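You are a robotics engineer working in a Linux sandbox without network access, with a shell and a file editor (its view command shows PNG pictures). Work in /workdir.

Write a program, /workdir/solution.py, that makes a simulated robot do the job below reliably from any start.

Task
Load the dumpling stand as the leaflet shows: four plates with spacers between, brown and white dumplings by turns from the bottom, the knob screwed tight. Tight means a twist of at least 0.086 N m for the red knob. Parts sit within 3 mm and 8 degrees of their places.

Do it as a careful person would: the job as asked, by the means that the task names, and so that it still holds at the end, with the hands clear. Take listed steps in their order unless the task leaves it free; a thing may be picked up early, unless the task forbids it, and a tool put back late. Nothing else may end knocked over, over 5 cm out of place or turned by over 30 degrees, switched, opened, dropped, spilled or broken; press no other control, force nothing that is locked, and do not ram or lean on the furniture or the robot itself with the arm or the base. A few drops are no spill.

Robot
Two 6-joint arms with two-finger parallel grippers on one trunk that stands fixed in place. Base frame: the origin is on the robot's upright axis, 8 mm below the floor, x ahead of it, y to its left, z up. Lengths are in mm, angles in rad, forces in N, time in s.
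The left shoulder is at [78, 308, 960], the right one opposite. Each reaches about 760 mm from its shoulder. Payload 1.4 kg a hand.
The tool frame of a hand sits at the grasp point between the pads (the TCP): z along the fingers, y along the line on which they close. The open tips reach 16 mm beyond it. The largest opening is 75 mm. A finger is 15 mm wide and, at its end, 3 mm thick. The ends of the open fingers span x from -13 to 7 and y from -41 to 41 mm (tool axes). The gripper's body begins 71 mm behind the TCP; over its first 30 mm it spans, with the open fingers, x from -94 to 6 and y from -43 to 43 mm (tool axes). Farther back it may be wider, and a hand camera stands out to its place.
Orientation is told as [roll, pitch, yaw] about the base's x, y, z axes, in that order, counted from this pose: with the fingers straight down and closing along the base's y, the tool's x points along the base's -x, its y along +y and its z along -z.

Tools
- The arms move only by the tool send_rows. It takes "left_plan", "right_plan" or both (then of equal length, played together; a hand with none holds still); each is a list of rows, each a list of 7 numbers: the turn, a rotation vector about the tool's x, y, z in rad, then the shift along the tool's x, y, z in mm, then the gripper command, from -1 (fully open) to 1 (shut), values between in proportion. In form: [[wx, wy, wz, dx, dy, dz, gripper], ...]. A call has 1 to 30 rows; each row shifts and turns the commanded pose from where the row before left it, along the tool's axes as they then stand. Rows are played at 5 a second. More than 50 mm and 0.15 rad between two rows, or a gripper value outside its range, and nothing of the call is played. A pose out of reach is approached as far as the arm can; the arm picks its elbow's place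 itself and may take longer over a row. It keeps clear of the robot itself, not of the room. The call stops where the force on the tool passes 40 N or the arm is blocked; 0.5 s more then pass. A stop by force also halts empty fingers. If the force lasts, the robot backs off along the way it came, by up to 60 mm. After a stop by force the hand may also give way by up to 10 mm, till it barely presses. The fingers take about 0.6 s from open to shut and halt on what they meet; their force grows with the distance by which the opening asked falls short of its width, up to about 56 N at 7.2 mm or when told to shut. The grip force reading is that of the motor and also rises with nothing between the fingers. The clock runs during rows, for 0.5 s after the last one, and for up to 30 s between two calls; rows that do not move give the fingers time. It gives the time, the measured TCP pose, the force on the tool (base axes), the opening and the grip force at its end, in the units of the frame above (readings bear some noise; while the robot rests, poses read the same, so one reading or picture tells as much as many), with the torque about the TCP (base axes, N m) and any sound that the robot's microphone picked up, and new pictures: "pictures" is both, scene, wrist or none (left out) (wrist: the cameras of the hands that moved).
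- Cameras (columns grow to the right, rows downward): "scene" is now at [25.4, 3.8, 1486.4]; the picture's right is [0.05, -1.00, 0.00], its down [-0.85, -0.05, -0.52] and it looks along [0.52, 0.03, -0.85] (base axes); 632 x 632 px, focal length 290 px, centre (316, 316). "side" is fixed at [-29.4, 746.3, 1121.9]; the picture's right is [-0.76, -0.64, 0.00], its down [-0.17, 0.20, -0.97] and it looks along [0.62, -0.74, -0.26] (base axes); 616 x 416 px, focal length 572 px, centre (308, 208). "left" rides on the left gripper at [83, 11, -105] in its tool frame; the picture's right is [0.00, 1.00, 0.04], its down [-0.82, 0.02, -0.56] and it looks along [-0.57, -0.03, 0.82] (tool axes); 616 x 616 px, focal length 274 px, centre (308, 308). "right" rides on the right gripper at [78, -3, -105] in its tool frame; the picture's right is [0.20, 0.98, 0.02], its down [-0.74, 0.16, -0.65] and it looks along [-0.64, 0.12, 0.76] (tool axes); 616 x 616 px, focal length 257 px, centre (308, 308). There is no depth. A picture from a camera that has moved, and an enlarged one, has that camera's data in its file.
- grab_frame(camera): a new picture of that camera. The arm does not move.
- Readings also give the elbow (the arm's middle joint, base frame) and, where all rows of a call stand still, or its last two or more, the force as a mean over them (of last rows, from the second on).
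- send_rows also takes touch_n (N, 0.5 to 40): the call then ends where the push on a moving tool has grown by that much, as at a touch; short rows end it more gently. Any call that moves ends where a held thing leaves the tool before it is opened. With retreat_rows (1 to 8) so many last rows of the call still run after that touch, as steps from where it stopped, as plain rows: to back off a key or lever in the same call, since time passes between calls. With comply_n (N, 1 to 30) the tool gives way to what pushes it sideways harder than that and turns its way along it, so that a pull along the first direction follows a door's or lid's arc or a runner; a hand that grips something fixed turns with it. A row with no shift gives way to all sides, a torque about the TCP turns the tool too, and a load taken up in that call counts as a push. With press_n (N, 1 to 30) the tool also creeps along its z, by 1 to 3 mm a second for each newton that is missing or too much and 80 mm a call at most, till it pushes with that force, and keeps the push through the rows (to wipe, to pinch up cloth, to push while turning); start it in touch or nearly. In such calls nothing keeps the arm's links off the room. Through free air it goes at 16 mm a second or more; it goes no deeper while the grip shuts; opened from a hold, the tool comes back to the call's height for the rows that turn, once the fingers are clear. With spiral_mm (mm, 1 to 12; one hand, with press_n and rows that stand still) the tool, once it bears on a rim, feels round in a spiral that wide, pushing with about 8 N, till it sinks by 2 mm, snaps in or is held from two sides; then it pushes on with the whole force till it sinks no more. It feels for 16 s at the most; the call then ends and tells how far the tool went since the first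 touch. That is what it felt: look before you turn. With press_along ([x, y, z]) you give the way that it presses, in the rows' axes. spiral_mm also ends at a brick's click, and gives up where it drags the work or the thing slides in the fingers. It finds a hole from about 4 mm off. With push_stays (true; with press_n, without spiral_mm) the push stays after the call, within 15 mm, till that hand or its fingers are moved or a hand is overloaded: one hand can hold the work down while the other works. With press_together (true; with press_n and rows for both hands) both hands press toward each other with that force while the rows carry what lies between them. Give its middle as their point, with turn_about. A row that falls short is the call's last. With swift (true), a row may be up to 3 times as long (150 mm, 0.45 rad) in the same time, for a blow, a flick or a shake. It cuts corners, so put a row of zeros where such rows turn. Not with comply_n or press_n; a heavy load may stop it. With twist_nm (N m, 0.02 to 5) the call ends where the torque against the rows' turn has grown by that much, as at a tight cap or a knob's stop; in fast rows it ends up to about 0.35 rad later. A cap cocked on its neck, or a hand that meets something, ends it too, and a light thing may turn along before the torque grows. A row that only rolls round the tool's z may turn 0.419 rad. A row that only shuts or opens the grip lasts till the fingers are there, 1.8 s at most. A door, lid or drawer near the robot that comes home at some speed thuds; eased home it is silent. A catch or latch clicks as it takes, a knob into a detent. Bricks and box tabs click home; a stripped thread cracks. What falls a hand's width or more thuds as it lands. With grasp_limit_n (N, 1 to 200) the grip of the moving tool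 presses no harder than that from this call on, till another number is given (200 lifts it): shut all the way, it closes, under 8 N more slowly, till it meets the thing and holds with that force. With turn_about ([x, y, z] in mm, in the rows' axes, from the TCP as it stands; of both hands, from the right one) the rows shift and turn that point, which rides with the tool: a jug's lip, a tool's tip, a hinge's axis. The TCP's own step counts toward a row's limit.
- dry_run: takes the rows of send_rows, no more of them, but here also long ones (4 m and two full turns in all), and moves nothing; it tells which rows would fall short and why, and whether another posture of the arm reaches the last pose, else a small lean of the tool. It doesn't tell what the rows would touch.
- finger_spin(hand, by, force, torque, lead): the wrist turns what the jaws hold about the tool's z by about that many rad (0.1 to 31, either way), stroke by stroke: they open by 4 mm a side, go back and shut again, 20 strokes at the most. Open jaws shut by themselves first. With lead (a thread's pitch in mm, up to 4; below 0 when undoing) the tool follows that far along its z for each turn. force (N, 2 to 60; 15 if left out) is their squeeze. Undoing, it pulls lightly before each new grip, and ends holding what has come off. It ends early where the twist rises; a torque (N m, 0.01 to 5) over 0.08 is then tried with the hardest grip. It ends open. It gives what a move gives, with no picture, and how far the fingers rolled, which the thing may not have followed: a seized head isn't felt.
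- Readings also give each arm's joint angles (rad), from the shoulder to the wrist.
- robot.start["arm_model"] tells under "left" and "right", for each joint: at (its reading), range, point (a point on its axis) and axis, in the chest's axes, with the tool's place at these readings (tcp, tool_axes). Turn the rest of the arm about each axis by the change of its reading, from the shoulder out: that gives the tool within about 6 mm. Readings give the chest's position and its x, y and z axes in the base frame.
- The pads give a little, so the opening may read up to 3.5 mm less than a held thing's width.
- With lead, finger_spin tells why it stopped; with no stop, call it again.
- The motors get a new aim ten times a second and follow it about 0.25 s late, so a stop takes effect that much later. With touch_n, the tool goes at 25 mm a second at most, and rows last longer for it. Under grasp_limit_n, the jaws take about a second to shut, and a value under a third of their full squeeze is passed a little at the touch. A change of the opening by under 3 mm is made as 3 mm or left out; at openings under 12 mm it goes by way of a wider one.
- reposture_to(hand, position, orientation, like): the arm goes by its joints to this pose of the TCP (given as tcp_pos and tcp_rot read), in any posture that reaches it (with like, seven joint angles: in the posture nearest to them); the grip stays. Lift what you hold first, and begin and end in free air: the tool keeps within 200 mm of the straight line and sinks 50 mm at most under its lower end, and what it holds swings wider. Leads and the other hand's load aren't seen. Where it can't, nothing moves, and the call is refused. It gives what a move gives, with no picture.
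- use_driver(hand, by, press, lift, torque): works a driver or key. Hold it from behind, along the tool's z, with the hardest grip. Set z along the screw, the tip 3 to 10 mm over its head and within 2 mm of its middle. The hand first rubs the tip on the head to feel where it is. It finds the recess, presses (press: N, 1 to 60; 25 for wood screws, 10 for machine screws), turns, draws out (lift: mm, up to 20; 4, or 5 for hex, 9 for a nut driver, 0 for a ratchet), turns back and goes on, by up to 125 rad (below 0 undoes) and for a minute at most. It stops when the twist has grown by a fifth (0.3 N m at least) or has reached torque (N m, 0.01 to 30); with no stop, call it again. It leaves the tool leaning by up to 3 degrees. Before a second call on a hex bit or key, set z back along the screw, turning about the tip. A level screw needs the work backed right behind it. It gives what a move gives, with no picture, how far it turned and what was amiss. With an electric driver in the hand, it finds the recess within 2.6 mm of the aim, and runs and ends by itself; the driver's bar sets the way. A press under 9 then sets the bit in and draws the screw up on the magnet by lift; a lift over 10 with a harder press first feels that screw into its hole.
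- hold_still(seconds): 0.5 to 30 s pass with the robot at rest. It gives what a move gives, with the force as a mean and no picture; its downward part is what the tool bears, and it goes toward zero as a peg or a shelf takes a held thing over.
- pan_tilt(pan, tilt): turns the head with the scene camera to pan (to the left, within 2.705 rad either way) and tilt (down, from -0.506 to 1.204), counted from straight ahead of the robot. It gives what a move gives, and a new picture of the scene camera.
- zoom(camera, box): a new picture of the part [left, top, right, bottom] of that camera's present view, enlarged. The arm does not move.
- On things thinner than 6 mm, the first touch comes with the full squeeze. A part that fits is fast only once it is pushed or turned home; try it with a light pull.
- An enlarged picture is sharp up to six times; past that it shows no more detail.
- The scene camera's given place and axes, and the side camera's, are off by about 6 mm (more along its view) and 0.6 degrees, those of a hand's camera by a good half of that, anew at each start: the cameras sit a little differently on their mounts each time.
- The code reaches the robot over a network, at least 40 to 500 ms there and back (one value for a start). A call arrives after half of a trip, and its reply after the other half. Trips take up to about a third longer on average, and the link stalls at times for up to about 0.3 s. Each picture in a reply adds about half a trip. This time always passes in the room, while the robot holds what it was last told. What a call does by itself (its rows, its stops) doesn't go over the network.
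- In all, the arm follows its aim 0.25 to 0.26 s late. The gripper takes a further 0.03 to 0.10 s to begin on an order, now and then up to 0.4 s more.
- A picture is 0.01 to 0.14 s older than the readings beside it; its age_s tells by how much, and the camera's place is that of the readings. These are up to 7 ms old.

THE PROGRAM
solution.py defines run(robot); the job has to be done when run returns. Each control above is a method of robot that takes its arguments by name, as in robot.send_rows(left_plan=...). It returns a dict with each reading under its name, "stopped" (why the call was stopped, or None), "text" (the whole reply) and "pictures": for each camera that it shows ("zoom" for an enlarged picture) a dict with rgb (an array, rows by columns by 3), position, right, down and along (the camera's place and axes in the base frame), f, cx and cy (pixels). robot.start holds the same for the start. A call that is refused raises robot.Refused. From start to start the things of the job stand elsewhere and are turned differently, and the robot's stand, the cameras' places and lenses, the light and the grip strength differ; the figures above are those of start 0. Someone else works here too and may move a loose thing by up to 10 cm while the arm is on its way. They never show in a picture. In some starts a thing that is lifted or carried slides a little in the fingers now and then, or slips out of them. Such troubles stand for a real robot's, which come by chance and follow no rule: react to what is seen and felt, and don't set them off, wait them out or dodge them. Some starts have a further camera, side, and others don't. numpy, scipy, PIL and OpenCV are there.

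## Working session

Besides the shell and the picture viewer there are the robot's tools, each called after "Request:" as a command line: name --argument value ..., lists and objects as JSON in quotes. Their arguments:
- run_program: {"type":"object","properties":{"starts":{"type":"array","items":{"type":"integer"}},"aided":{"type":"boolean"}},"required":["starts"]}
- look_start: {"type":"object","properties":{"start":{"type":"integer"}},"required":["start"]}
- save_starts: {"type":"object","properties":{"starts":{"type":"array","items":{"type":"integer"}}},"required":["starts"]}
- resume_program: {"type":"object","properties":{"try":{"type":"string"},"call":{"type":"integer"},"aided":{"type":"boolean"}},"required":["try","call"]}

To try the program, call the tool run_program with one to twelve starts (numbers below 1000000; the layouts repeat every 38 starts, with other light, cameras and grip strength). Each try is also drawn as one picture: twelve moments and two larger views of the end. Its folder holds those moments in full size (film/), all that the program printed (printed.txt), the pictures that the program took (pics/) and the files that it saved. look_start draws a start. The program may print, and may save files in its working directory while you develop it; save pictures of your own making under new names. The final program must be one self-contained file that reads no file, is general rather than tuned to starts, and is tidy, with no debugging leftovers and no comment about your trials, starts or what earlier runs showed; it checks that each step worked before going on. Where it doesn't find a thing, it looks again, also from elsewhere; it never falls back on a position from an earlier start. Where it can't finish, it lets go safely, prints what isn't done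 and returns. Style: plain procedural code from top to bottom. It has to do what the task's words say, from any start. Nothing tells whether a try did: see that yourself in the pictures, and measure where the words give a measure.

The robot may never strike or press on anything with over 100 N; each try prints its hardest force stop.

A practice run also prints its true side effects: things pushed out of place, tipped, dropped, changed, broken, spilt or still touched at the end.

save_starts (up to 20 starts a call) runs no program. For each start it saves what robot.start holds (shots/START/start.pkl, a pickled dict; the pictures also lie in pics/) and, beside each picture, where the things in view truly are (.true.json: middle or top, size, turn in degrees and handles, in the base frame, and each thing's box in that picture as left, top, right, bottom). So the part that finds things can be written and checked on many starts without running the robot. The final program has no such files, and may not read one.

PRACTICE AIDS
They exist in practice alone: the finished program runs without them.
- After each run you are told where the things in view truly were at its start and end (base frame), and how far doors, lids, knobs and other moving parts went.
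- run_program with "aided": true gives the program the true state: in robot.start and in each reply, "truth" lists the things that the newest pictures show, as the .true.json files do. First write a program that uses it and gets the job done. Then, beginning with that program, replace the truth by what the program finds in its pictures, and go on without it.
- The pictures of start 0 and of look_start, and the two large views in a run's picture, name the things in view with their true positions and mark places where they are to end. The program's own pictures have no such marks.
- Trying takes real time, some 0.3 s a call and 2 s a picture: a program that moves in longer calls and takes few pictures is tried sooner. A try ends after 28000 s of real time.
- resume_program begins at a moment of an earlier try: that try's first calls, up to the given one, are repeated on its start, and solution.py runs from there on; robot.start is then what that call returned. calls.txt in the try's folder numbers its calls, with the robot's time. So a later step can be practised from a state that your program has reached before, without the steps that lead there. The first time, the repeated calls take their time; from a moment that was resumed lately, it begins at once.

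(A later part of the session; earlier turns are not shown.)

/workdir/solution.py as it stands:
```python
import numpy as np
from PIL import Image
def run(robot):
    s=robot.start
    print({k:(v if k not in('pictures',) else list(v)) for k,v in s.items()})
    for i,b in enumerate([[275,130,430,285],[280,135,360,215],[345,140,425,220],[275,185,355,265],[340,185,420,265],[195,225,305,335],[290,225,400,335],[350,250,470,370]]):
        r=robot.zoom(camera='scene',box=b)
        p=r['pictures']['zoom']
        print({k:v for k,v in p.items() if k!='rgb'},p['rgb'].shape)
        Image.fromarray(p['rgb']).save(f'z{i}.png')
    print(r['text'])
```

View /workdir/pics/m.png

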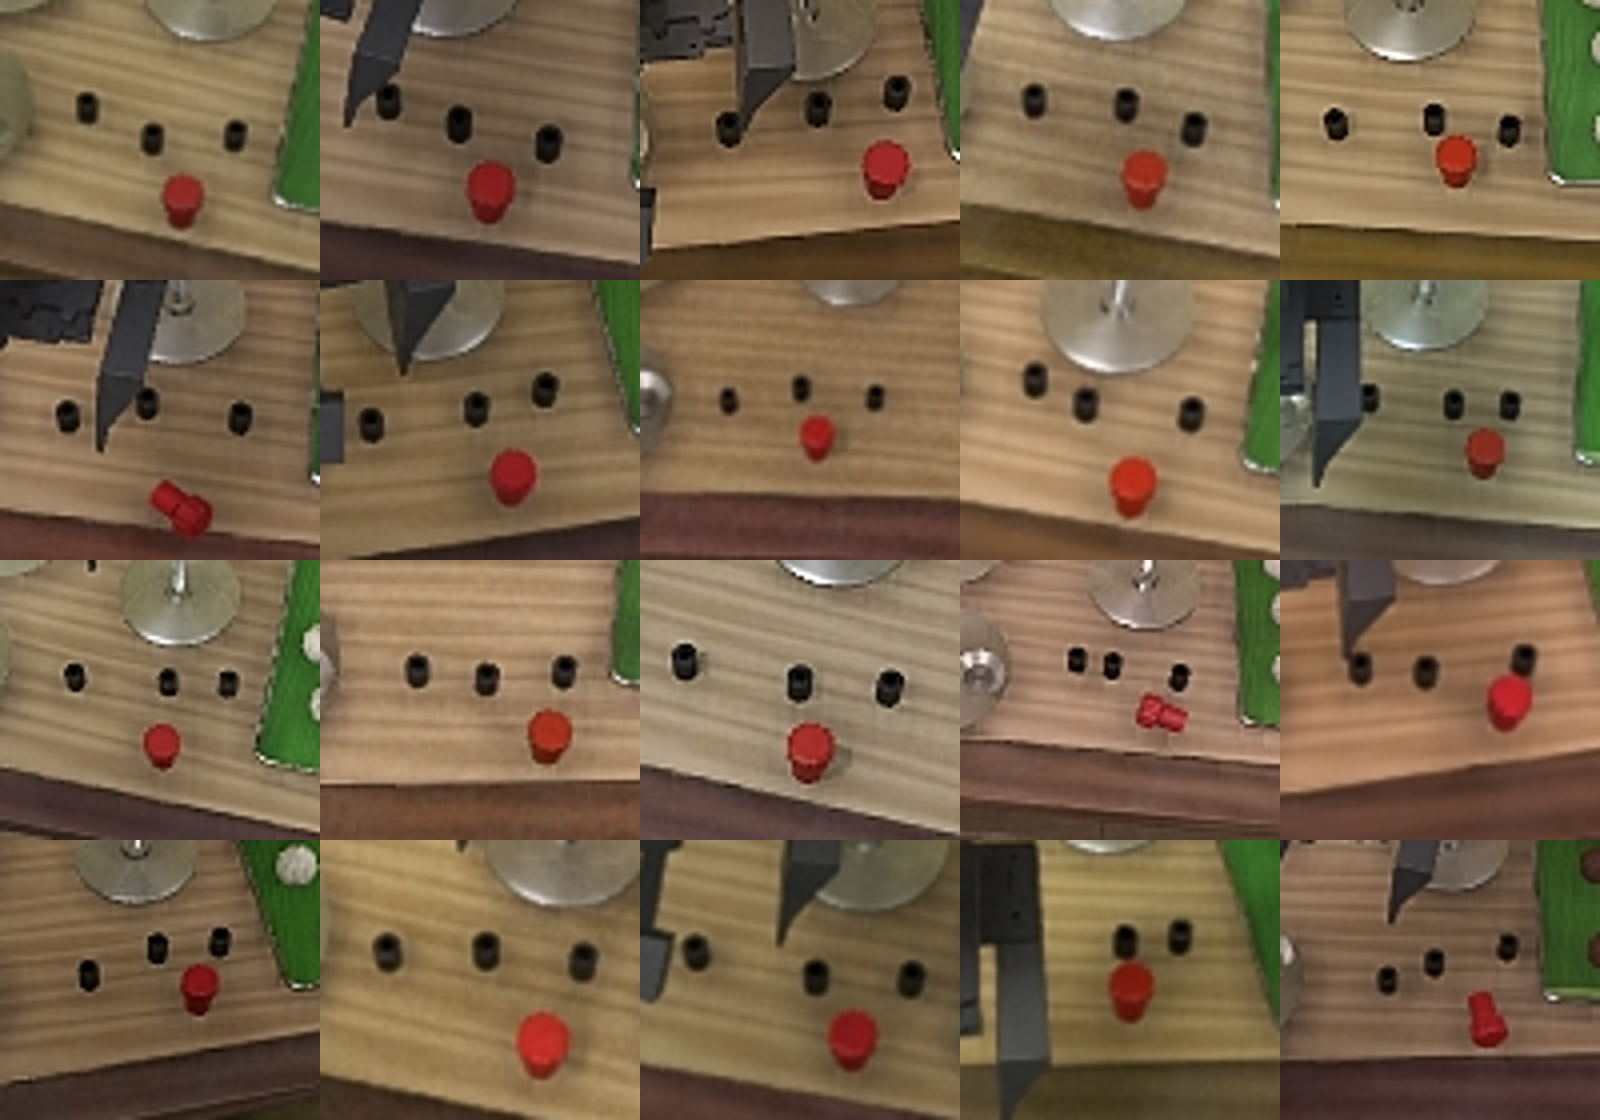

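View /workdir/pics/m2.png

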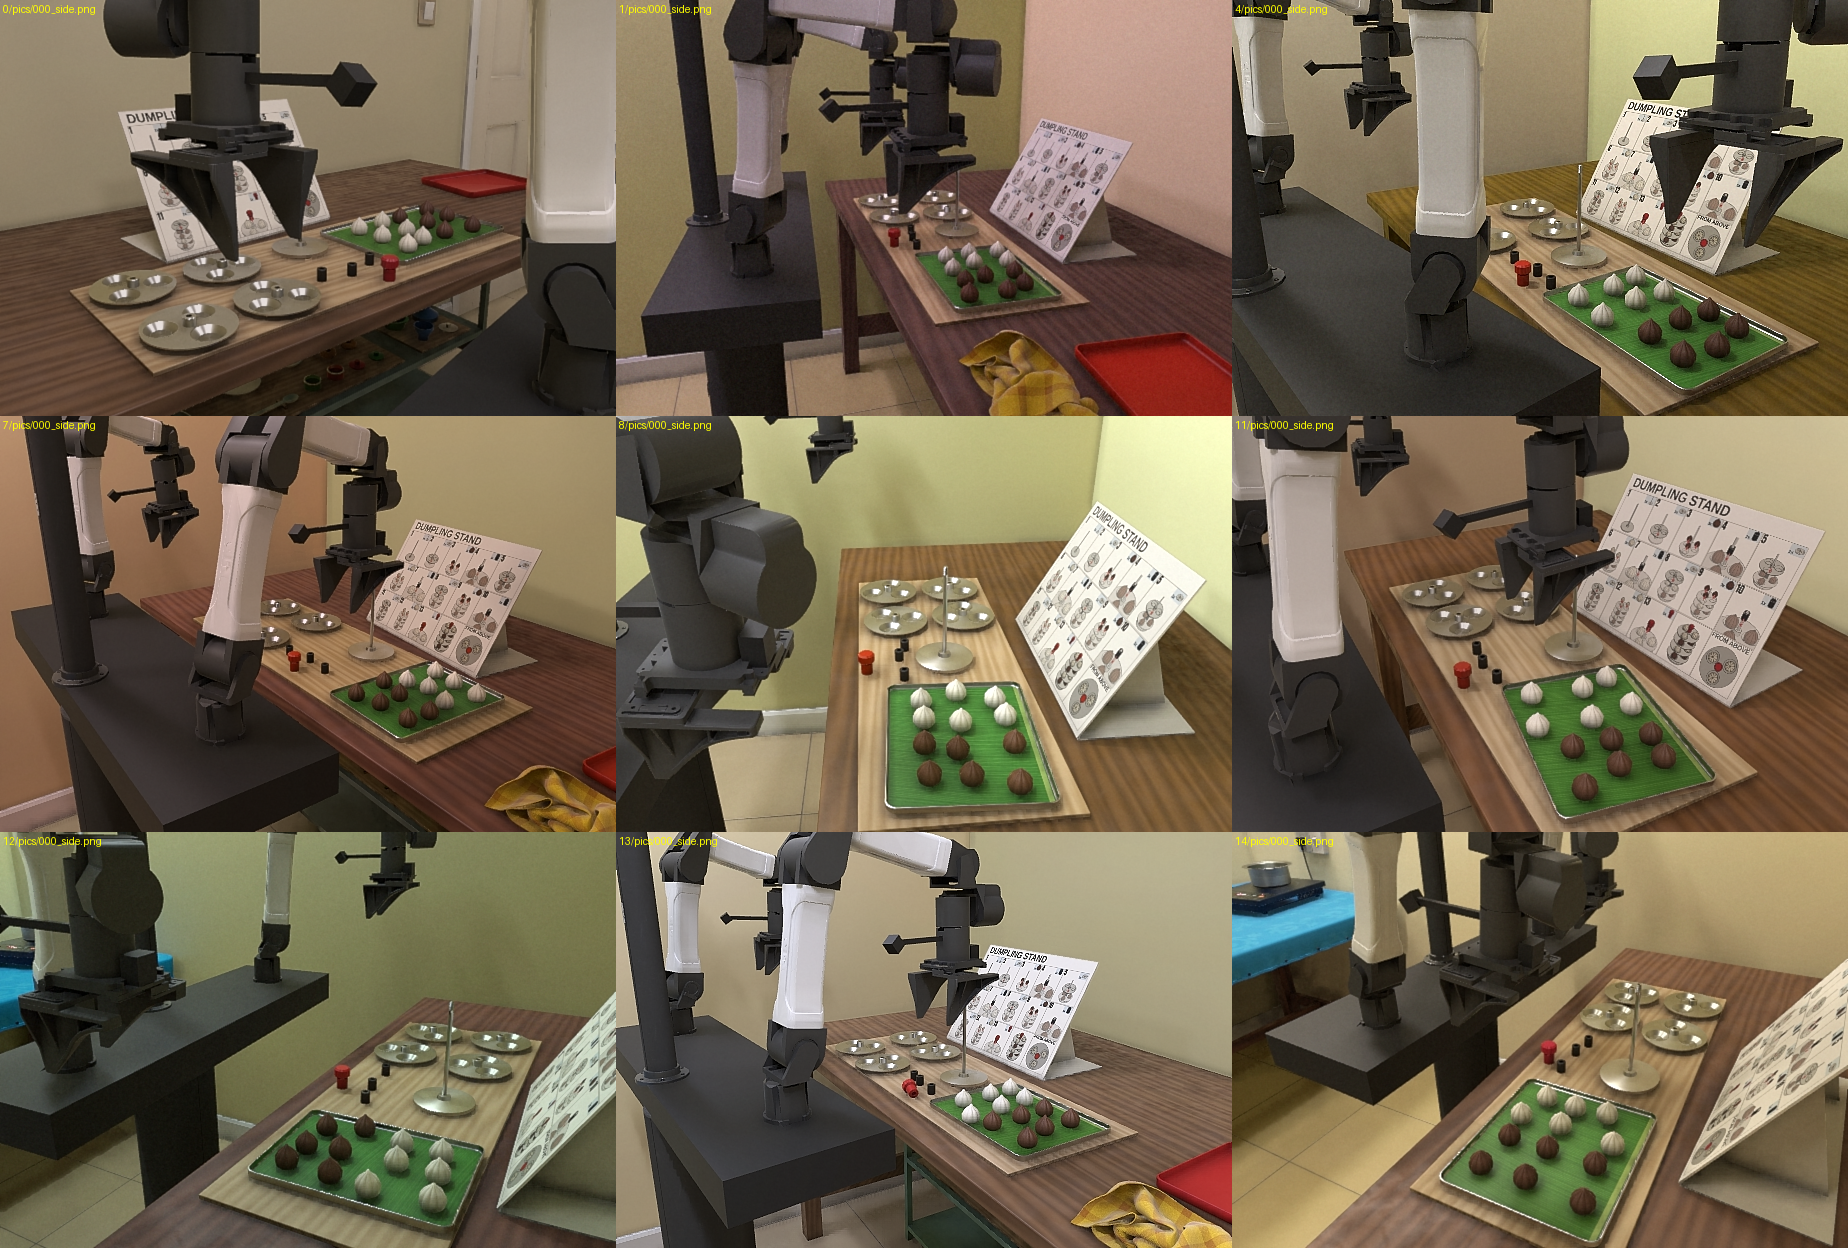

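```bash
cd /workdir; python3 -c "
import cv2,scipy,numpy,sys;print(cv2.__version__,scipy.__version__,numpy.__version__,sys.version)
import importlib
for m in ['matplotlib','sklearn','torch','numba','skimage']:
    print(m, importlib.util.find_spec(m) is not None)
"
cat > kin.py <<'EOF'
import numpy as np, pickle
from scipy.spatial.transform import Rotation as Rot
np.set_printoptions(precision=2,suppress=True,linewidth=200)
DOWN=np.diag([-1.,1,-1])
J=[0,1,3,4,5,6]
def rot(v): return Rot.from_rotvec(v).as_matrix()
def rotvec(R): return Rot.from_matrix(R).as_rotvec()
def fk(m,q,full=False):
    R=np.eye(3); t=np.array([0,0,960.]); ax=[];pt=[]
    for k,j in enumerate(J):
        a=np.array(m['axis'][j]); a/=np.linalg.norm(a); p=np.array(m['point'][j])
        ax.append(R@a); pt.append(R@p+t)
        Q=rot(a*(q[k]-m['at'][j]))
        t=t+R@(p-Q@p); R=R@Q
    p=R@np.array(m['tcp'])+t; T=R@Rot.from_matrix(np.array(m['tool_axes']).T).as_matrix()
    if full: return p,T,np.array(ax),np.array(pt)
    return p,T
def ik(m,p,R,q=None):
    lo,hi=np.array(m['range'])[J].T
    q=np.array(m['at'])[J] if q is None else q.copy()
    for i in range(60):
        p0,R0,ax,pt=fk(m,q,True)
        e=np.r_[p-p0,200*rotvec(R@R0.T)]
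        if np.linalg.norm(e)<.05: break
        Jm=np.vstack([np.cross(ax,p0-pt).T,200*ax.T])
        d=np.linalg.solve(Jm.T@Jm+100*np.eye(6),Jm.T@e)
        q=q+d*min(1,.4/abs(d).max())
    return q,np.linalg.norm(e),np.minimum(q-lo,hi-q)
def hand(lean_dir,tilt):
    return rot([0,0,lean_dir])@rot([0,tilt,0])@DOWN
EOF
cat > t2.py <<'EOF'
from kin import *
d=pickle.load(open('shots/0/start.pkl','rb'))
for h in('left','right'):
    m=d['arm_model'][h]
    p,T,ax,pt=fk(m,np.array([0,0,np.pi/2,0,np.pi/2,0]),True); print(h,p,T,ax,pt,sep='\n')
for h in('left','right'):
  m=d['arm_model'][h]
  for P in([650,-40,790],[650,-40,970],[430,-100,790],[430,-100,970],[530,130,790],[530,130,970]):
    for tilt in(0,15,28):
        o=''
        for ld in range(-180,180,10):
            q,e,mg=ik(m,np.array(P,float),hand(np.radians(ld),np.radians(tilt)))
            o+='#' if e<.1 and mg.min()>.1 else '+' if e<.1 and mg.min()>0 else '.'
            if ld%90==80:o+='|'
        print(h,P,f'{tilt:2d}',o)
EOF
python3 t2.py
```

```text
4.12.0 1.16.1 2.3.5 3.13.15 (main, Aug  5 2026, 12:25:43) [GCC 15.3.0]
matplotlib False
sklearn False
torch False
numba False
skimage False
left
[ 565.3   299.99 1240.  ]
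[[ 0.  0.  1.]
 [-0.  1. -0.]
 [-1. -0.  0.]]
[[ 0.  0. -1.]
 [-0.  1.  0.]
 [-0.  1. -0.]
 [-0.  1.  0.]
 [-0. -0.  1.]
 [-1.  0.  0.]]
[[  60.    300.    919.1 ]
 [  80.    299.92  960.  ]
 [  80.01  299.94 1223.98]
 [ 325.03  299.97 1284.02]
 [ 399.03  299.99 1323.48]
 [ 434.33  299.98 1284.01]]
right
[ 565.28 -300.06 1240.06]
[[ 0. -0.  1.]
 [ 0.  1.  0.]
 [-1.  0.  0.]]
[[ 0.  0.  1.]
 [ 0.  1.  0.]
 [ 0.  1. -0.]
 [ 0.  1. -0.]
 [-0.  0. -1.]
 [ 1.  0.  0.]]
[[  60.   -300.    919.1 ]
 [  79.98 -300.01  960.  ]
 [  79.97 -299.98 1224.01]
 [ 324.99 -299.95 1284.02]
 [ 398.97 -299.98 1323.56]
 [ 434.3  -299.99 1284.02]]
left [650, -40, 790]  0 .........|.........|.........|.........|
left [650, -40, 790] 15 .........|.........|.........|.........|
left [650, -40, 790] 28 .........|.........|.........|.........|
left [650, -40, 970]  0 .........|.........|.........|.........|
left [650, -40, 970] 15 .........|.........|.........|.........|
left [650, -40, 970] 28 .........|.........|.........|.........|
left [430, -100, 790]  0 ..#......|.........|.......+.|.........|
left [430, -100, 790] 15 .+##.....|.........|......##.|.........|
left [430, -100, 790] 28 .+##.....|.........|......##.|.........|
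left [430, -100, 970]  0 .........|.........|.........|.........|
left [430, -100, 970] 15 .........|.........|.........|.........|
left [430, -100, 970] 28 .+.......|.........|.........|.........|
left [530, 130, 790]  0 ....+####|###......|...######|#+.......|
left [530, 130, 790] 15 ....#####|.........|......###|##.......|
left [530, 130, 790] 28 ....####.|.........|.......##|##.......|
left [530, 130, 970]  0 .........|.........|.........|.........|
left [530, 130, 970] 15 ....#....|.........|.........|.#.......|
left [530, 130, 970] 28 ....##...|.........|.........|##.......|
right [650, -40, 790]  0 .........|.........|.........|.........|
right [650, -40, 790] 15 .........|.........|.........|.........|
right [650, -40, 790] 28 .........|.........|.........|.........|
right [650, -40, 970]  0 .........|.........|.........|.........|
right [650, -40, 970] 15 .........|.........|.........|.........|
right [650, -40, 970] 28 .........|.........|.........|.........|
right [430, -100, 790]  0 .........|+########|#########|######+..|
right [430, -100, 790] 15 .........|#########|#+++++###|#######..|
right [430, -100, 790] 28 ........+|######+..|.........|#######..|
right [430, -100, 970]  0 .........|+#++++...|.........|.++++#+..|
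right [430, -100, 970] 15 .........|###+.....|.........|...+###..|
right [430, -100, 970] 28 ........+|###......|.........|...+###..|
right [530, 130, 790]  0 .........|.........|.........|.........|
right [530, 130, 790] 15 .........|.........|.........|.........|
right [530, 130, 790] 28 .........|.........|.........|.........|
right [530, 130, 970]  0 .........|.........|.........|.........|
right [530, 130, 970] 15 .........|.........|.........|.........|
right [530, 130, 970] 28 .........|.........|.........|.........|
```

```bash
cd /workdir; cat >> kin.py <<'EOF'
def aik(side,p,R):
    """closed form; returns q (signs as right arm for j0) and margins"""
    b=np.array([60,300.*side,960.])
    z=R[:,2]; w=np.asarray(p,float)-44*R[:,0]-166.3*z-b
    a=np.arctan2(w[1],w[0]); Q=rot([0,0,-a]); T=Q@R; w=Q@w; z=T[:,2]
    yaw=np.arcsin(np.clip(z[1],-1,1)); pit=np.arctan2(-z[2],z[0])
    if pit<-1.5: pit+=2*np.pi
    M=(rot([0,pit,0])@rot([0,0,yaw])).T@T
    roll=np.arctan2(M[2,1],M[1,1])
    r=w[0]-20-74*np.cos(pit); h=w[2]+74*np.sin(pit); D=np.hypot(r,h)
    l1,l2=264,252.2
    if D>l1+l2: return None,-1
    el=np.arccos((D*D-l1*l1-l2*l2)/(2*l1*l2))
    sh=np.arctan2(r,h)-np.arctan2(l2*np.sin(el),l1+l2*np.cos(el))
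    el+=np.arctan2(60,245)
    wp=pit+np.pi/2-sh-el
    return np.array([a,sh,el,wp,yaw,roll]),min(1.536-abs(wp),1.536-abs(yaw),2.06-abs(roll),(l1+l2-D)/100,3.05-el)
EOF
cat > t2.py <<'EOF'
from kin import *
import json,glob
for s in range(20):
    th={}
    for f in glob.glob(f'shots/{s}/pics/*.true.json'):
        for t in json.load(open(f))['things']: th[tuple(t['centre'])]=t['name']
    def D(n,y): 
        d=[np.hypot(c[0]-60,c[1]-y) for c,k in th.items() if n in k]; return f'{min(d):.0f}-{max(d):.0f}'
    print(s,'foot L',D('foot',300)[:3],'R',D('foot',-300)[:3],'plates L',D('plate',300),'dump R',D('dump',-300),'spacer L',D('spacer',300),'R',D('spacer',-300))
for r in(520,600,680):
    for tilt in(-75,-60,-45,-30,-15,0,15,30,45,60):
        o=''
        for z in(780,970):
          for ld in range(-180,180,10):
            q,mg=aik(1,[60+r,300,z],hand(np.radians(ld),np.radians(tilt)))
            o+='#' if mg>.1 else '+' if mg>0 else '.'
            if ld%90==80:o+='|'
          o+='   '
        print(r,f'{tilt:3d}',o)
EOF
python3 t2.py
```

```text
0 foot L 675 R 644 plates L 479-661 dump R 380-540 spacer L 520-566 R 504-582
1 foot L 498 R 629 plates L 333-509 dump R 380-536 spacer L 386-438 R 475-562
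2 foot L 552 R 431 plates L 378-512 dump R 298-449 spacer L 449-548 R 341-395
3 foot L 553 R 649 plates L 400-565 dump R 419-568 spacer L 431-486 R 510-587
4 foot L 568 R 527 plates L 396-569 dump R 309-440 spacer L 445-519 R 388-480
5 foot L 504 R 640 plates L 340-504 dump R 422-580 spacer L 375-454 R 530-599
6 foot L 544 R 417 plates L 355-484 dump R 274-428 spacer L 441-537 R 309-374
7 foot L 619 R 601 plates L 385-550 dump R 362-490 spacer L 431-510 R 460-537
8 foot L 511 R 624 plates L 376-521 dump R 443-597 spacer L 425-477 R 522-596
9 foot L 582 R 548 plates L 413-569 dump R 339-500 spacer L 473-541 R 419-493
10 foot L 444 R 577 plates L 296-489 dump R 325-489 spacer L 328-407 R 481-567
11 foot L 622 R 520 plates L 391-527 dump R 304-453 spacer L 453-523 R 360-425
12 foot L 550 R 595 plates L 365-541 dump R 338-491 spacer L 397-475 R 464-554
13 foot L 651 R 539 plates L 463-610 dump R 359-510 spacer L 538-586 R 428-489
14 foot L 573 R 452 plates L 351-485 dump R 298-476 spacer L 442-529 R 325-395
15 foot L 651 R 580 plates L 447-591 dump R 447-589 spacer L 524-610 R 465-498
16 foot L 450 R 549 plates L 270-441 dump R 329-484 spacer L 310-396 R 464-543
17 foot L 510 R 467 plates L 348-509 dump R 219-393 spacer L 374-456 R 369-481
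18 foot L 662 R 588 plates L 451-607 dump R 364-513 spacer L 502-585 R 449-491
19 foot L 514 R 575 plates L 300-434 dump R 390-550 spacer L 375-468 R 458-492
520 -75 .........|..#######|########.|.........|   .........|..#######|########.|.........|   
520 -60 .........|.########|#########|.........|   .........|..#######|########.|.........|   
520 -45 .........|.########|#########|.........|   .........|...######|#######..|.........|   
520 -30 .........|+########|#########|+........|   .........|....+####|#####+...|.........|   
520 -15 .......++|#########|#########|#++......|   .........|.........|.........|.........|   
520   0 ......+##|#+.......|........+|###+.....|   .........|.........|.........|.........|   
520  15 ......###|+........|.........|+###.....|   .........|.........|.........|.........|   
520  30 ......###|.........|.........|.###.....|   ......#+.|.........|.........|..+#.....|   
520  45 ......###|.........|.........|.###.....|   ......##.|.........|.........|..##.....|   
520  60 ......+#.|.........|.........|..#+.....|   ......+#.|.........|.........|..#+.....|   
600 -75 .........|...######|#######..|.........|   .........|...######|#######..|.........|   
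600 -60 .........|...######|#######..|.........|   .........|....#####|######...|.........|   
600 -45 .........|....#####|######...|.........|   .........|......+##|###+.....|.........|   
600 -30 .........|......+##|###+.....|.........|   .........|.........|.........|.........|   
600 -15 .........|.........|.........|.........|   .........|.........|.........|.........|   
600   0 .........|.........|.........|.........|   .........|.........|.........|.........|   
600  15 .........|.........|.........|.........|   .........|.........|.........|.........|   
600  30 ......+..|.........|.........|...+.....|   .........|.........|.........|.........|   
600  45 ......+..|.........|.........|...+.....|   .........|.........|.........|.........|   
600  60 ......+..|.........|.........|...+.....|   ......+..|.........|.........|...+.....|   
680 -75 .........|....+####|#####+...|.........|   .........|.....####|#####....|.........|   
680 -60 .........|.....+###|####+....|.........|   .........|.......+#|##+......|.........|   
680 -45 .........|.........|.........|.........|   .........|.........|.........|.........|   
680 -30 .........|.........|.........|.........|   .........|.........|.........|.........|   
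680 -15 .........|.........|.........|.........|   .........|.........|.........|.........|   
680   0 .........|.........|.........|.........|   .........|.........|.........|.........|   
680  15 .........|.........|.........|.........|   .........|.........|.........|.........|   
680  30 .........|.........|.........|.........|   .........|.........|.........|.........|   
680  45 .........|.........|.........|.........|   .........|.........|.........|.........|   
680  60 .........|.........|.........|.........|   .........|.........|.........|.........|   
```

```bash
cd /workdir; cat > base.py <<'EOF'
import numpy as np, pickle, time
from scipy.spatial.transform import Rotation as Rot
np.set_printoptions(precision=2,suppress=True,linewidth=200)
DOWN=np.diag([-1.,1,-1]); SIDE={'left':1,'right':-1}
def rot(v): return Rot.from_rotvec(v).as_matrix()
def rotvec(R): return Rot.from_matrix(R).as_rotvec()
def hand(lean_dir,tilt): return rot([0,0,np.radians(lean_dir)])@rot([0,np.radians(tilt),0])@DOWN
def pose(r,h): return np.array(r[h+'_tcp_pos']),Rot.from_euler('xyz',r[h+'_tcp_rot']).as_matrix()@DOWN
def fk(h,q):
    R=rot([0,0,q[0]]); p=np.array([60,300.*SIDE[h],960])+R@[20,0,0]
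    R=R@rot([0,q[1],0]); p=p+R@[0,0,264]
    R=R@rot([0,q[2]-np.pi/2,0]); p=p+R@[245,0,60]
    R=R@rot([0,q[3],0]); p=p+R@[74,0,0]
    R=R@rot([0,0,q[4]])@rot([q[5],0,0])@rot([0,np.pi/2,0])
    return p+R@[44,0,166.3],R
def ik(h,p,R):
    w=np.asarray(p,float)-R@[44,0,166.3]-[60,300.*SIDE[h],960.]
    a=np.arctan2(w[1],w[0]); Q=rot([0,0,-a]); T=Q@R; w=Q@w; z=T[:,2]
    yaw=np.arcsin(np.clip(z[1],-1,1)); pit=np.arctan2(-z[2],z[0])
    if pit<-1.5: pit+=2*np.pi
    M=(rot([0,pit,0])@rot([0,0,yaw])).T@T
    roll=np.arctan2(M[2,1],M[1,1])
    r=w[0]-20-74*np.cos(pit); hh=w[2]+74*np.sin(pit); D=np.hypot(r,hh)
    l1,l2=264,252.24
    if D>l1+l2: return None,-1
    el=np.arccos((D*D-l1*l1-l2*l2)/(2*l1*l2))
    sh=np.arctan2(r,hh)-np.arctan2(l2*np.sin(el),l1+l2*np.cos(el))
    el+=np.arctan2(60,245)
    wp=pit+np.pi/2-sh-el
    return np.array([a,sh,el,wp,yaw,roll]),min(1.536-abs(wp),1.536-abs(yaw),2.06-abs(roll),(l1+l2-D)/100,3.05-el)
def joints(r,h):
    j=r[h+'_joint angles']; s=SIDE[h]
    return np.array([-s*j[0],j[1],j[3],j[4],s*(j[5]-np.pi/2),-s*j[6]])
CMD={}; GRIP={'left':-1,'right':-1}; LOG=[]
def log(tag,r):
    LOG.append((tag,{k:(v[0].copy(),v[1].copy()) for k,v in CMD.items()},r))
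def play(robot,h,poses,**kw):
    p,R=CMD[h]; rows=[]
    for P,T in poses:
        rows.append([float(x) for x in (*rotvec(R.T@T),*(R.T@(P-p)),GRIP[h])]); p,R=P,T
    CMD[h]=(p,R)
    pics=kw.pop('pictures','none')
    for i in range(0,len(rows),30):
        r=robot.send_rows(**{h+'_plan':rows[i:i+30]},pictures=pics if i+30>=len(rows) else 'none',**kw)
        if r['stopped']: print('STOP',r['text']); break
    return r
def movej(robot,h,P,T,step=30,**kw):
    P=np.array(P,float)
    q0,_=ik(h,*CMD[h]); q1,m=ik(h,P,T)
    assert m>0,(P,m)
    n=1
    while True:
        ps=[fk(h,q0+(q1-q0)*(3*s*s-2*s**3)) for s in np.linspace(0,1,n+1)]
        if all(np.linalg.norm(a[0]-b[0])<step and np.linalg.norm(rotvec(a[1].T@b[1]))<.14 for a,b in zip(ps,ps[1:])): break
        n+=1
    return play(robot,h,ps[1:],**kw)
def err(r,h):
    p,R=pose(r,h); return f"t={r['time_s']} dp={p-CMD[h][0]} dr={np.degrees(rotvec(R@CMD[h][1].T))} dq={1000*(joints(r,h)-ik(h,*CMD[h])[0]).round(4)} F={r[h+'_ft_force']}"
EOF
cat base.py > solution.py; cat >> solution.py <<'EOF'
def run(robot):
    s=robot.start
    for h in SIDE: CMD[h]=pose(s,h); print(fk(h,joints(s,h))[0],CMD[h][0])
    log('start',s)
    h='left'
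    t=time.time()
    for i in range(2): print('zero',err(play(robot,h,[CMD[h]]),h))
    r=movej(robot,h,[480,100,930],hand(-25,-40)); print('move',err(r,h)); print(r['text'])
    for i in range(3): print('zero',err(play(robot,h,[CMD[h]]*2),h))
    for ax in range(3):
        for d in (1,1,1,1,1,1,-1,-1,-1,-1,-1,-1,-2,-2,-2,-2,8):
            p,R=CMD[h]; r=play(robot,h,[(p+d*np.eye(3)[ax],R)]); print(ax,d,pose(r,h)[0],err(r,h))
    print('real',time.time()-t)
    print(robot.dry_run(left_plan=[[0,0,0,0,0,400,-1]])['text'])
EOF
```

```text
(no output)
```

Request:
run_program --starts '[0]' --aided true

```text
start 0: the program ran to its end; ended at 56 s after 58 calls; force stops 0; side effects: none; picture: runs/003_start0/film.png
truly, at the start (base frame, mm): stand foot middle [646.0, -34.0, 850.0], turned 178.0 degrees; steamer plate middle [676.0, 138.0, 767.0], turned -137.0 degrees; brown dumpling middle [570.0, -389.0, 777.0], turned -153.0 degrees; brown dumpling middle [514.0, -378.0, 777.0], turned 159.0 degrees; brown dumpling middle [438.0, -342.0, 777.0], turned 162.0 degrees; black spacer middle [520.0, 57.0, 766.0], turned 19.0 degrees; steamer plate middle [721.0, 285.0, 767.0], turned 97.0 degrees; white dumpling middle [597.0, -245.0, 777.0], turned -151.0 degrees; white dumpling middle [527.0, -228.0, 777.0], turned -138.0 degrees; white dumpling middle [478.0, -204.0, 777.0], turned -9.0 degrees; black spacer middle [495.0, 7.0, 766.0], turned -2.0 degrees; steamer plate middle [520.0, 166.0, 767.0], turned 74.0 degrees; brown dumpling middle [586.0, -299.0, 777.0], turned -153.0 degrees; brown dumpling middle [522.0, -306.0, 777.0], turned -134.0 degrees; brown dumpling middle [463.0, -268.0, 777.0], turned 32.0 degrees; black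 spacer middle [501.0, -55.0, 766.0], turned 27.0 degrees
truly, at the end (base frame, mm): stand foot middle [646.0, -34.0, 850.0], turned 178.0 degrees; steamer plate middle [676.0, 138.0, 767.0], turned -137.0 degrees; brown dumpling middle [570.0, -389.0, 777.0], turned -153.0 degrees; brown dumpling middle [514.0, -378.0, 777.0], turned 159.0 degrees; brown dumpling middle [438.0, -342.0, 777.0], turned 162.0 degrees; black spacer middle [520.0, 57.0, 766.0], turned 19.0 degrees; steamer plate middle [721.0, 285.0, 767.0], turned 97.0 degrees; white dumpling middle [597.0, -245.0, 777.0], turned -151.0 degrees; white dumpling middle [527.0, -228.0, 777.0], turned -138.0 degrees; white dumpling middle [478.0, -204.0, 777.0], turned -9.0 degrees; black spacer middle [495.0, 7.0, 766.0], turned -2.0 degrees; steamer plate middle [520.0, 166.0, 767.0], turned 74.0 degrees; brown dumpling middle [586.0, -299.0, 777.0], turned -153.0 degrees; brown dumpling middle [522.0, -306.0, 777.0], turned -134.0 degrees; brown dumpling middle [463.0, -268.0, 777.0], turned 32.0 degrees; black spacer middle [501.0, -55.0, 766.0], turned 27.0 degrees
  5.3] F=[-0.7, -0.5, -0.2]
1 8 [479.2  97.8 931.2] t=40.8 dp=[-0.8 -2.2  1.2] dr=[ 0.03 -0.13  0.09] dq=[-6.1 -2.7  0.   1.2  4.  -4.6] F=[1.1, -0.3, 0.0]
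2 1 [479.4  98.7 931.2] t=41.7 dp=[-0.6 -1.3  0.2] dr=[ 0.03 -0.13  0.15] dq=[-4.1 -1.7  2.8 -2.6  4.  -4.6] F=[0.3, -1.1, -0.5]
2 1 [479.6  99.1 931.1] t=42.6 dp=[-0.4 -0.9 -0.9] dr=[ 0.03 -0.13  0.26] dq=[-3.1 -0.7  3.6 -6.4  6.  -4.6] F=[1.1, -0.6, 0.4]
2 1 [479.4  99.2 931.1] t=43.5 dp=[-0.6 -0.8 -1.9] dr=[ 0.03 -0.13  0.26] dq=[-3.1  0.3  6.3 -8.1  6.  -4.6] F=[0.1, -0.4, 0.3]
2 1 [479.1  99.4 931.1] t=44.4 dp=[-0.9 -0.6 -2.9] dr=[0.13 0.07 0.26] dq=[ -3.1   1.3   9.1 -10.9   6.   -4.6] F=[0.1, -0.3, -1.1]
2 1 [478.3  99.7 930.6] t=45.3 dp=[-1.7 -0.3 -4.4] dr=[0.2  0.23 0.15] dq=[ -4.1   2.3  11.9 -10.7   6.   -4.6] F=[-0.6, 0.4, 0.1]
2 1 [477.8 100.  930.7] t=46.2 dp=[-2.2 -0.  -5.3] dr=[0.28 0.39 0.21] dq=[-4.1  3.2 12.8 -7.5  6.  -4.6] F=[0.6, -0.1, -1.2]
2 -1 [477.9 100.1 930.6] t=47.1 dp=[-2.1  0.1 -4.4] dr=[0.28 0.39 0.26] dq=[-3.1  2.3  9.9 -3.7  6.  -4.6] F=[-1.3, 0.4, -0.8]
2 -1 [477.9 100.1 930.6] t=48.0 dp=[-2.1  0.1 -3.4] dr=[0.28 0.39 0.26] dq=[-3.1  1.3  7.1  0.1  6.  -4.6] F=[-1.9, 0.3, -0.3]
2 -1 [477.9 100.1 930.6] t=48.9 dp=[-2.1  0.1 -2.4] dr=[0.28 0.39 0.26] dq=[-3.1  0.3  4.3  3.9  6.  -4.6] F=[-0.4, -0.1, 0.0]
2 -1 [477.9 100.1 930.5] t=49.8 dp=[-2.1  0.1 -1.5] dr=[0.28 0.39 0.26] dq=[-3.1 -0.7  1.6  7.6  6.  -4.6] F=[-0.5, -0.1, -0.2]
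2 -1 [478.1 100.1 930.6] t=50.6 dp=[-1.9  0.1 -0.4] dr=[0.28 0.39 0.26] dq=[-3.1 -1.7 -1.2  9.4  6.  -4.6] F=[0.0, -0.2, 0.5]
2 -1 [478.7  99.9 930.7] t=51.5 dp=[-1.3 -0.1  0.7] dr=[0.2  0.23 0.26] dq=[-3.1 -2.7 -4.  11.2  6.  -4.6] F=[0.4, 0.3, 0.6]
2 -2 [479.7  99.7 931.7] t=52.5 dp=[-0.3 -0.3  3.7] dr=[ 0.08 -0.03  0.26] dq=[-3.1 -4.8 -9.4 11.7  6.  -4.6] F=[2.1, -0.7, -0.4]
2 -2 [480.   99.4 930.8] t=53.4 dp=[ 0.  -0.6  4.8] dr=[-0.01 -0.24  0.26] dq=[-3.1 -7.  -9.8 11.3  6.  -4.6] F=[1.1, -0.7, 0.8]
2 -2 [480.1  99.8 929.2] t=54.4 dp=[ 0.1 -0.2  5.2] dr=[-0.06 -0.34  0.26] dq=[-1.1 -9.2 -8.1 11.8  4.  -2.6] F=[0.5, -0.4, 1.1]
2 -2 [480.6  99.5 928.8] t=55.3 dp=[ 0.6 -0.5  6.8] dr=[-0.13 -0.5   0.26] dq=[-3.1 -9.4 -9.4 12.3  6.  -2.6] F=[0.6, 0.5, 1.5]
2 8 [478.6 100.5 928. ] t=56.2 dp=[-1.4  0.5 -2. ] dr=[0.11 0.02 0.26] dq=[-3.1 -2.7 10.  -5.8  4.  -2.6] F=[-0.1, 0.4, -0.4]
real 36.40641140937805
left hand would fall short: row 1 (row 1: the arm is stretched; short by 105.0 mm and 0.0 rad; no clear posture reaches the last pose from here)
```

```bash
cd /workdir; cat runs/002*/printed.txt | cut -c1-200
```

```text
cat: 'runs/002*/printed.txt': No such file or directory
```

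```bash
cd /workdir; head -62 runs/003*/printed.txt | cut -c1-200 | grep -v right_
```

```text
[286.95 426.19 981.45] [287.  426.  981.2]
[ 234.44 -493.48 1014.09] [ 234.6 -493.8 1014. ]
zero t=0.8 dp=[ 0.1  0.  -0.1] dr=[0. 0. 0.] dq=[ 0.5 -0.4  0.3 -0.6  0.2  0.5] F=[0.0, 0.5, -0.7]
zero t=1.8 dp=[ 0.1  0.  -0.1] dr=[0. 0. 0.] dq=[ 0.5 -0.4  0.3 -0.6  0.2  0.5] F=[-0.3, 0.9, 0.3]
move t=6.7 dp=[-0.9  2.9  3. ] dr=[ 0.08 -0.03  0.15] dq=[  3.9 -10.7   3.    8.2  -1.    2.4] F=[-0.8, 0.8, -0.1]
time_s: 6.7
left_tcp_pos: [479.1, 102.9, 933.0]
left_tcp_rot: [0.002, -0.698, -0.435]
left_ft_force: [-0.8, 0.8, -0.1]
left_moment: [0.01, 0.01, -0.03]
left_finger_gap: 74.9
left_gripper_force: 0.0
left_joint angles: [0.442, 0.304, 0.0, 1.775, 0.365, 1.576, 0.005]
left_elbow: [150.0, 258.0, 1211.9]
left joints allow a turn about the tool's z of: [2.094, -2.094]
chest position: [0.1, 0.0, 960.0]
chest axes: [[1.0, 0.0, 0.0], [0.0, 1.0, 0.0], [0.0, 0.0, 1.0]]
head pan, tilt: [0.054, 1.019]
zero t=7.8 dp=[-0.4  2.7  3.2] dr=[ 0.03 -0.13  0.15] dq=[  3.9 -10.7   3.    6.2  -1.    2.4] F=[0.5, 0.8, 0.2]
zero t=8.9 dp=[-0.4  2.7  3.2] dr=[ 0.03 -0.13  0.15] dq=[  3.9 -10.7   3.    6.2  -1.    2.4] F=[-0.2, -0.1, 1.0]
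zero t=10.0 dp=[-0.4  2.7  3.2] dr=[ 0.03 -0.13  0.15] dq=[  3.9 -10.7   3.    6.2  -1.    2.4] F=[-0.2, 0.7, 1.3]
0 1 [479.6 102.7 933.1] t=10.9 dp=[-1.4  2.7  3.1] dr=[ 0.03 -0.13  0.15] dq=[  2.8 -14.    5.5   5.1  -0.3   1.5] F=[-1.2, 1.2, -0.3]
0 1 [479.4 102.8 931.7] t=11.8 dp=[-2.6  2.8  1.7] dr=[ 0.08 -0.03  0.15] dq=[  1.7 -14.3   9.9   4.    0.4   0.7] F=[-1.0, -0.1, -0.3]
0 1 [479.2 102.9 929.8] t=12.7 dp=[-3.8  2.9 -0.2] dr=[0.2  0.23 0.21] dq=[  0.7 -12.6  14.3   2.8   1.1  -0.2] F=[-3.1, 1.5, 0.1]
0 1 [480.6 102.4 929.7] t=13.6 dp=[-3.4  2.4 -0.3] dr=[0.2  0.23 0.21] dq=[ -0.4 -11.9  15.8   1.7   1.8  -1. ] F=[-2.7, 1.4, -0.2]
0 1 [481.6 101.8 929.9] t=14.5 dp=[-3.4  1.8 -0.1] dr=[0.16 0.13 0.21] dq=[ -1.5 -12.2  15.2   0.5   2.5  -1.8] F=[-1.2, 0.9, -0.8]
0 1 [482.9 101.8 930.4] t=15.4 dp=[-3.1  1.8  0.4] dr=[0.13 0.07 0.21] dq=[ -0.6 -11.5  13.7  -0.6   3.2  -2.6] F=[-2.5, 0.4, -0.4]
0 -1 [482.9 101.8 930.4] t=16.3 dp=[-2.1  1.8  0.4] dr=[0.13 0.07 0.21] dq=[ 0.5 -8.2  9.2  0.5  2.5 -1.8] F=[-1.3, 1.0, -1.4]
0 -1 [482.7 101.5 930.6] t=17.2 dp=[-1.3  1.5  0.6] dr=[0.13 0.07 0.21] dq=[ 1.6 -6.9  4.8  1.7  1.8 -1. ] F=[-0.7, 0.5, -1.3]
0 -1 [482.6 101.4 930.6] t=18.1 dp=[-0.4  1.4  0.6] dr=[0.13 0.07 0.21] dq=[ 0.7 -3.6  0.3  2.8  1.1 -0.2] F=[0.6, 0.7, 0.5]
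0 -1 [482.6 101.3 930.6] t=19.0 dp=[0.6 1.3 0.6] dr=[0.13 0.07 0.21] dq=[ 1.7 -0.3 -2.1  4.   0.4  0.7] F=[1.1, -1.0, 0.8]
0 -1 [481.8 101.6 929.5] t=20.1 dp=[ 0.8  1.6 -0.5] dr=[0.18 0.18 0.15] dq=[ 2.8  3.  -2.5  5.1 -0.3  1.5] F=[2.4, 0.3, 1.4]
0 -1 [481.1 101.5 929. ] t=21.1 dp=[ 1.1  1.5 -1. ] dr=[0.2  0.23 0.15] dq=[ 3.9  6.3 -6.   4.2 -1.   2.4] F=[0.9, -0.2, 0.2]
0 -2 [479.3 101.7 926.5] t=21.9 dp=[ 1.3  1.7 -3.5] dr=[0.35 0.54 0.09] dq=[ 5.1 12.8 -7.7  6.4 -2.4  4. ] F=[1.6, 0.1, 0.9]
0 -2 [477.  101.8 925.8] t=22.8 dp=[ 1.   1.8 -4.2] dr=[ 0.42  0.7  -0.02] dq=[ 5.4 12.4 -7.4  8.5 -3.8  3.8] F=[2.4, -1.6, 0.3]
0 -2 [475.3 102.4 925.7] t=23.7 dp=[ 1.3  2.4 -4.3] dr=[ 0.42  0.7  -0.02] dq=[ 5.6 14.  -7.1  7.6 -3.3  5.5] F=[2.6, -0.9, 0.7]
0 -2 [473.2 102.1 926.8] t=24.6 dp=[ 1.2  2.1 -3.2] dr=[ 0.29  0.63 -0.1 ] dq=[ 5.9 11.5 -8.6  9.6 -4.7  5.2] F=[1.4, 0.2, -0.4]
0 8 [477.2 101.7 930.8] t=25.5 dp=[-2.8  1.7  0.8] dr=[ 0.05  0.11 -0.04] dq=[  0.9 -12.7  12.    1.2   1.    0.4] F=[-1.9, 0.6, -0.9]
1 1 [477.5 102.6 930.7] t=26.4 dp=[-2.5  1.6  0.7] dr=[0.05 0.11 0.08] dq=[  0.6 -11.2   9.9   1.7   2.5  -1.4] F=[-1.1, 0.2, 0.9]
1 1 [477.5 102.6 930.7] t=27.3 dp=[-2.5  0.6  0.7] dr=[0.05 0.11 0.08] dq=[-1.7 -9.6  7.9  2.3  4.  -3.2] F=[-0.9, 0.7, 0.2]
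1 1 [477.6 102.8 930.8] t=28.2 dp=[-2.4 -0.2  0.8] dr=[0.05 0.11 0.08] dq=[-4.  -8.   5.8  2.8  3.5 -5. ] F=[-0.3, -0.1, -0.2]
1 1 [477.6 102.8 930.7] t=29.1 dp=[-2.4 -1.2  0.7] dr=[0.05 0.11 0.19] dq=[-6.3 -6.5  3.7  3.3  5.  -6.7] F=[-1.6, 0.0, 0.6]
1 1 [478.3 104.2 931.1] t=30.0 dp=[-1.7 -0.8  1.1] dr=[0.13 0.07 0.26] dq=[-5.6 -5.   1.7  3.8  6.5 -6.5] F=[-0.9, -0.2, -0.1]
1 1 [478.8 105.2 931. ] t=30.9 dp=[-1.2 -0.8  1. ] dr=[0.13 0.07 0.26] dq=[-4.  -3.4 -0.3  4.3  8.  -6.3] F=[-1.1, -0.6, 0.5]
1 -1 [478.7 105.1 931.1] t=31.8 dp=[-1.3  0.1  1.1] dr=[0.13 0.07 0.26] dq=[-1.6 -5.   1.7  3.8  6.5 -4.5] F=[-0.1, 0.3, 0.3]
1 -1 [478.3 104.7 930.8] t=32.7 dp=[-1.7  0.7  0.8] dr=[0.13 0.07 0.26] dq=[-1.3 -6.5  3.7  3.3  5.  -2.7] F=[-1.0, 1.0, 0.7]
1 -1 [478.  103.6 930.9] t=33.6 dp=[-2.   0.6  0.9] dr=[0.13 0.07 0.09] dq=[-3.  -8.   5.8  2.8  3.5 -1. ] F=[0.0, 0.3, 0.1]
1 -1 [478.1 103.7 930.9] t=34.5 dp=[-1.9  1.7  0.9] dr=[0.13 0.07 0.21] dq=[ 1.3 -9.6  7.9  2.3  2.   0.8] F=[-1.8, 0.4, 0.8]
1 -1 [478.  103.5 930.9] t=35.4 dp=[-2.   2.5  0.9] dr=[0.13 0.07 0.09] dq=[  1.6 -11.2   9.9   1.7   0.5   2.6] F=[-1.1, 1.4, -0.2]
1 -1 [477.8 103.1 930.7] t=36.3 dp=[-2.2  3.1  0.7] dr=[0.13 0.07 0.09] dq=[  3.9 -10.7  12.    1.2   1.    2.4] F=[-1.9, 1.3, -0.5]
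1 -2 [477.6 102.7 930.2] t=37.2 dp=[-2.4  4.7  0.2] dr=[0.16 0.13 0.09] dq=[  7.5 -13.9  16.3   0.1  -1.9   5.9] F=[-1.4, 1.6, 0.2]
1 -2 [477.8 100.1 930.8] t=38.1 dp=[-2.2  4.1  0.8] dr=[ 0.    0.01 -0.1 ] dq=[  6.1 -14.1  14.6  -1.   -4.9   5.4] F=[-1.4, 1.1, -1.0]
1 -2 [478.   97.7 931.1] t=39.0 dp=[-2.   3.7  1.1] dr=[ 0.    0.01 -0.1 ] dq=[  5.6 -13.3  15.9  -2.2  -4.8   5.9] F=[-2.7, 2.2, -0.9]
1 -2 [478.1  95.7 931.2] t=39.9 dp=[-1.9  3.7  1.2] dr=[-0.05 -0.1  -0.1 ] dq=[  5.2 -15.6  15.4  -3.4  -3.7   5.3] F=[-0.7, -0.5, -0.2]
```

```bash
cd /workdir; cat base.py > solution.py; cat >> solution.py <<'EOF'
PARK={'left':([230,470,1010],hand(40,-15)),'right':([230,-470,1010],hand(-40,-15))}
def proj(p,X):
    v=np.asarray(X)-p['position']; z=v@p['along']
    return np.stack([p['cx']+p['f']*(v@p['right'])/z,p['cy']+p['f']*(v@p['down'])/z],-1)
def zoom_at(robot,cam,pic,X,half):
    u,v=proj(pic,X); n=pic['rgb'].shape[0]
    u=np.clip(u,half,pic['rgb'].shape[1]-half); v=np.clip(v,half,n-half)
    return robot.zoom(camera=cam,box=[int(u-half),int(v-half),int(u+half),int(v+half)])
def run(robot):
    s=robot.start; t=time.time()
    for h in SIDE: CMD[h]=pose(s,h)
    log('start',s)
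    foot=np.array(s['truth'][0]['centre']); zb=s['truth'][0]['foot_top_z'][0]
    for h in SIDE: movej(robot,h,*PARK[h])
    r=robot.grab_frame(camera='scene'); log('scene',r); sc=r['pictures']['scene']
    for dy in(-260,0,240): log('zoom',zoom_at(robot,'scene',sc,[foot[0]-70,foot[1]+dy,zb+40*(dy==0)],65))
    rng=np.random.default_rng(1)
    for h in SIDE:
        n=0
        while n<22:
            P=np.array([rng.uniform(380,foot[0]-60),rng.uniform(-50,400)*SIDE[h],rng.uniform(900,1000)])
            if np.hypot(*(P-foot)[:2])<200 : P[2]+=90
            T=hand(rng.uniform(-110,110)-20*SIDE[h],rng.uniform(-55,15))
            q,m=ik(h,P,T)
            if m<.1: continue
            q0,_=ik(h,*CMD[h]); ok=True
            for k in np.linspace(0,1,20):
                p,R=fk(h,q0+(q-q0)*k)
                for c in([0,0,0],[90,0,-115],[-70,0,-70],[-44,0,-160]):
                    x=p+R@c
                    if x[2]<zb+110 or (np.hypot(*(x-foot)[:2])<110 and x[2]<zb+250) or (x[0]<260 and x[2]<940) or x[0]>foot[0]+40: ok=False
            if not ok: continue
            n+=1
            movej(robot,h,P,T); r=play(robot,h,[CMD[h]]*2,pictures='wrist'); log(h,r); print(h,err(r,h))
        movej(robot,h,*PARK[h])
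    print('real',time.time()-t)
    pickle.dump(LOG,open('log.pkl','wb'))
EOF
```

```text
(no output)
```

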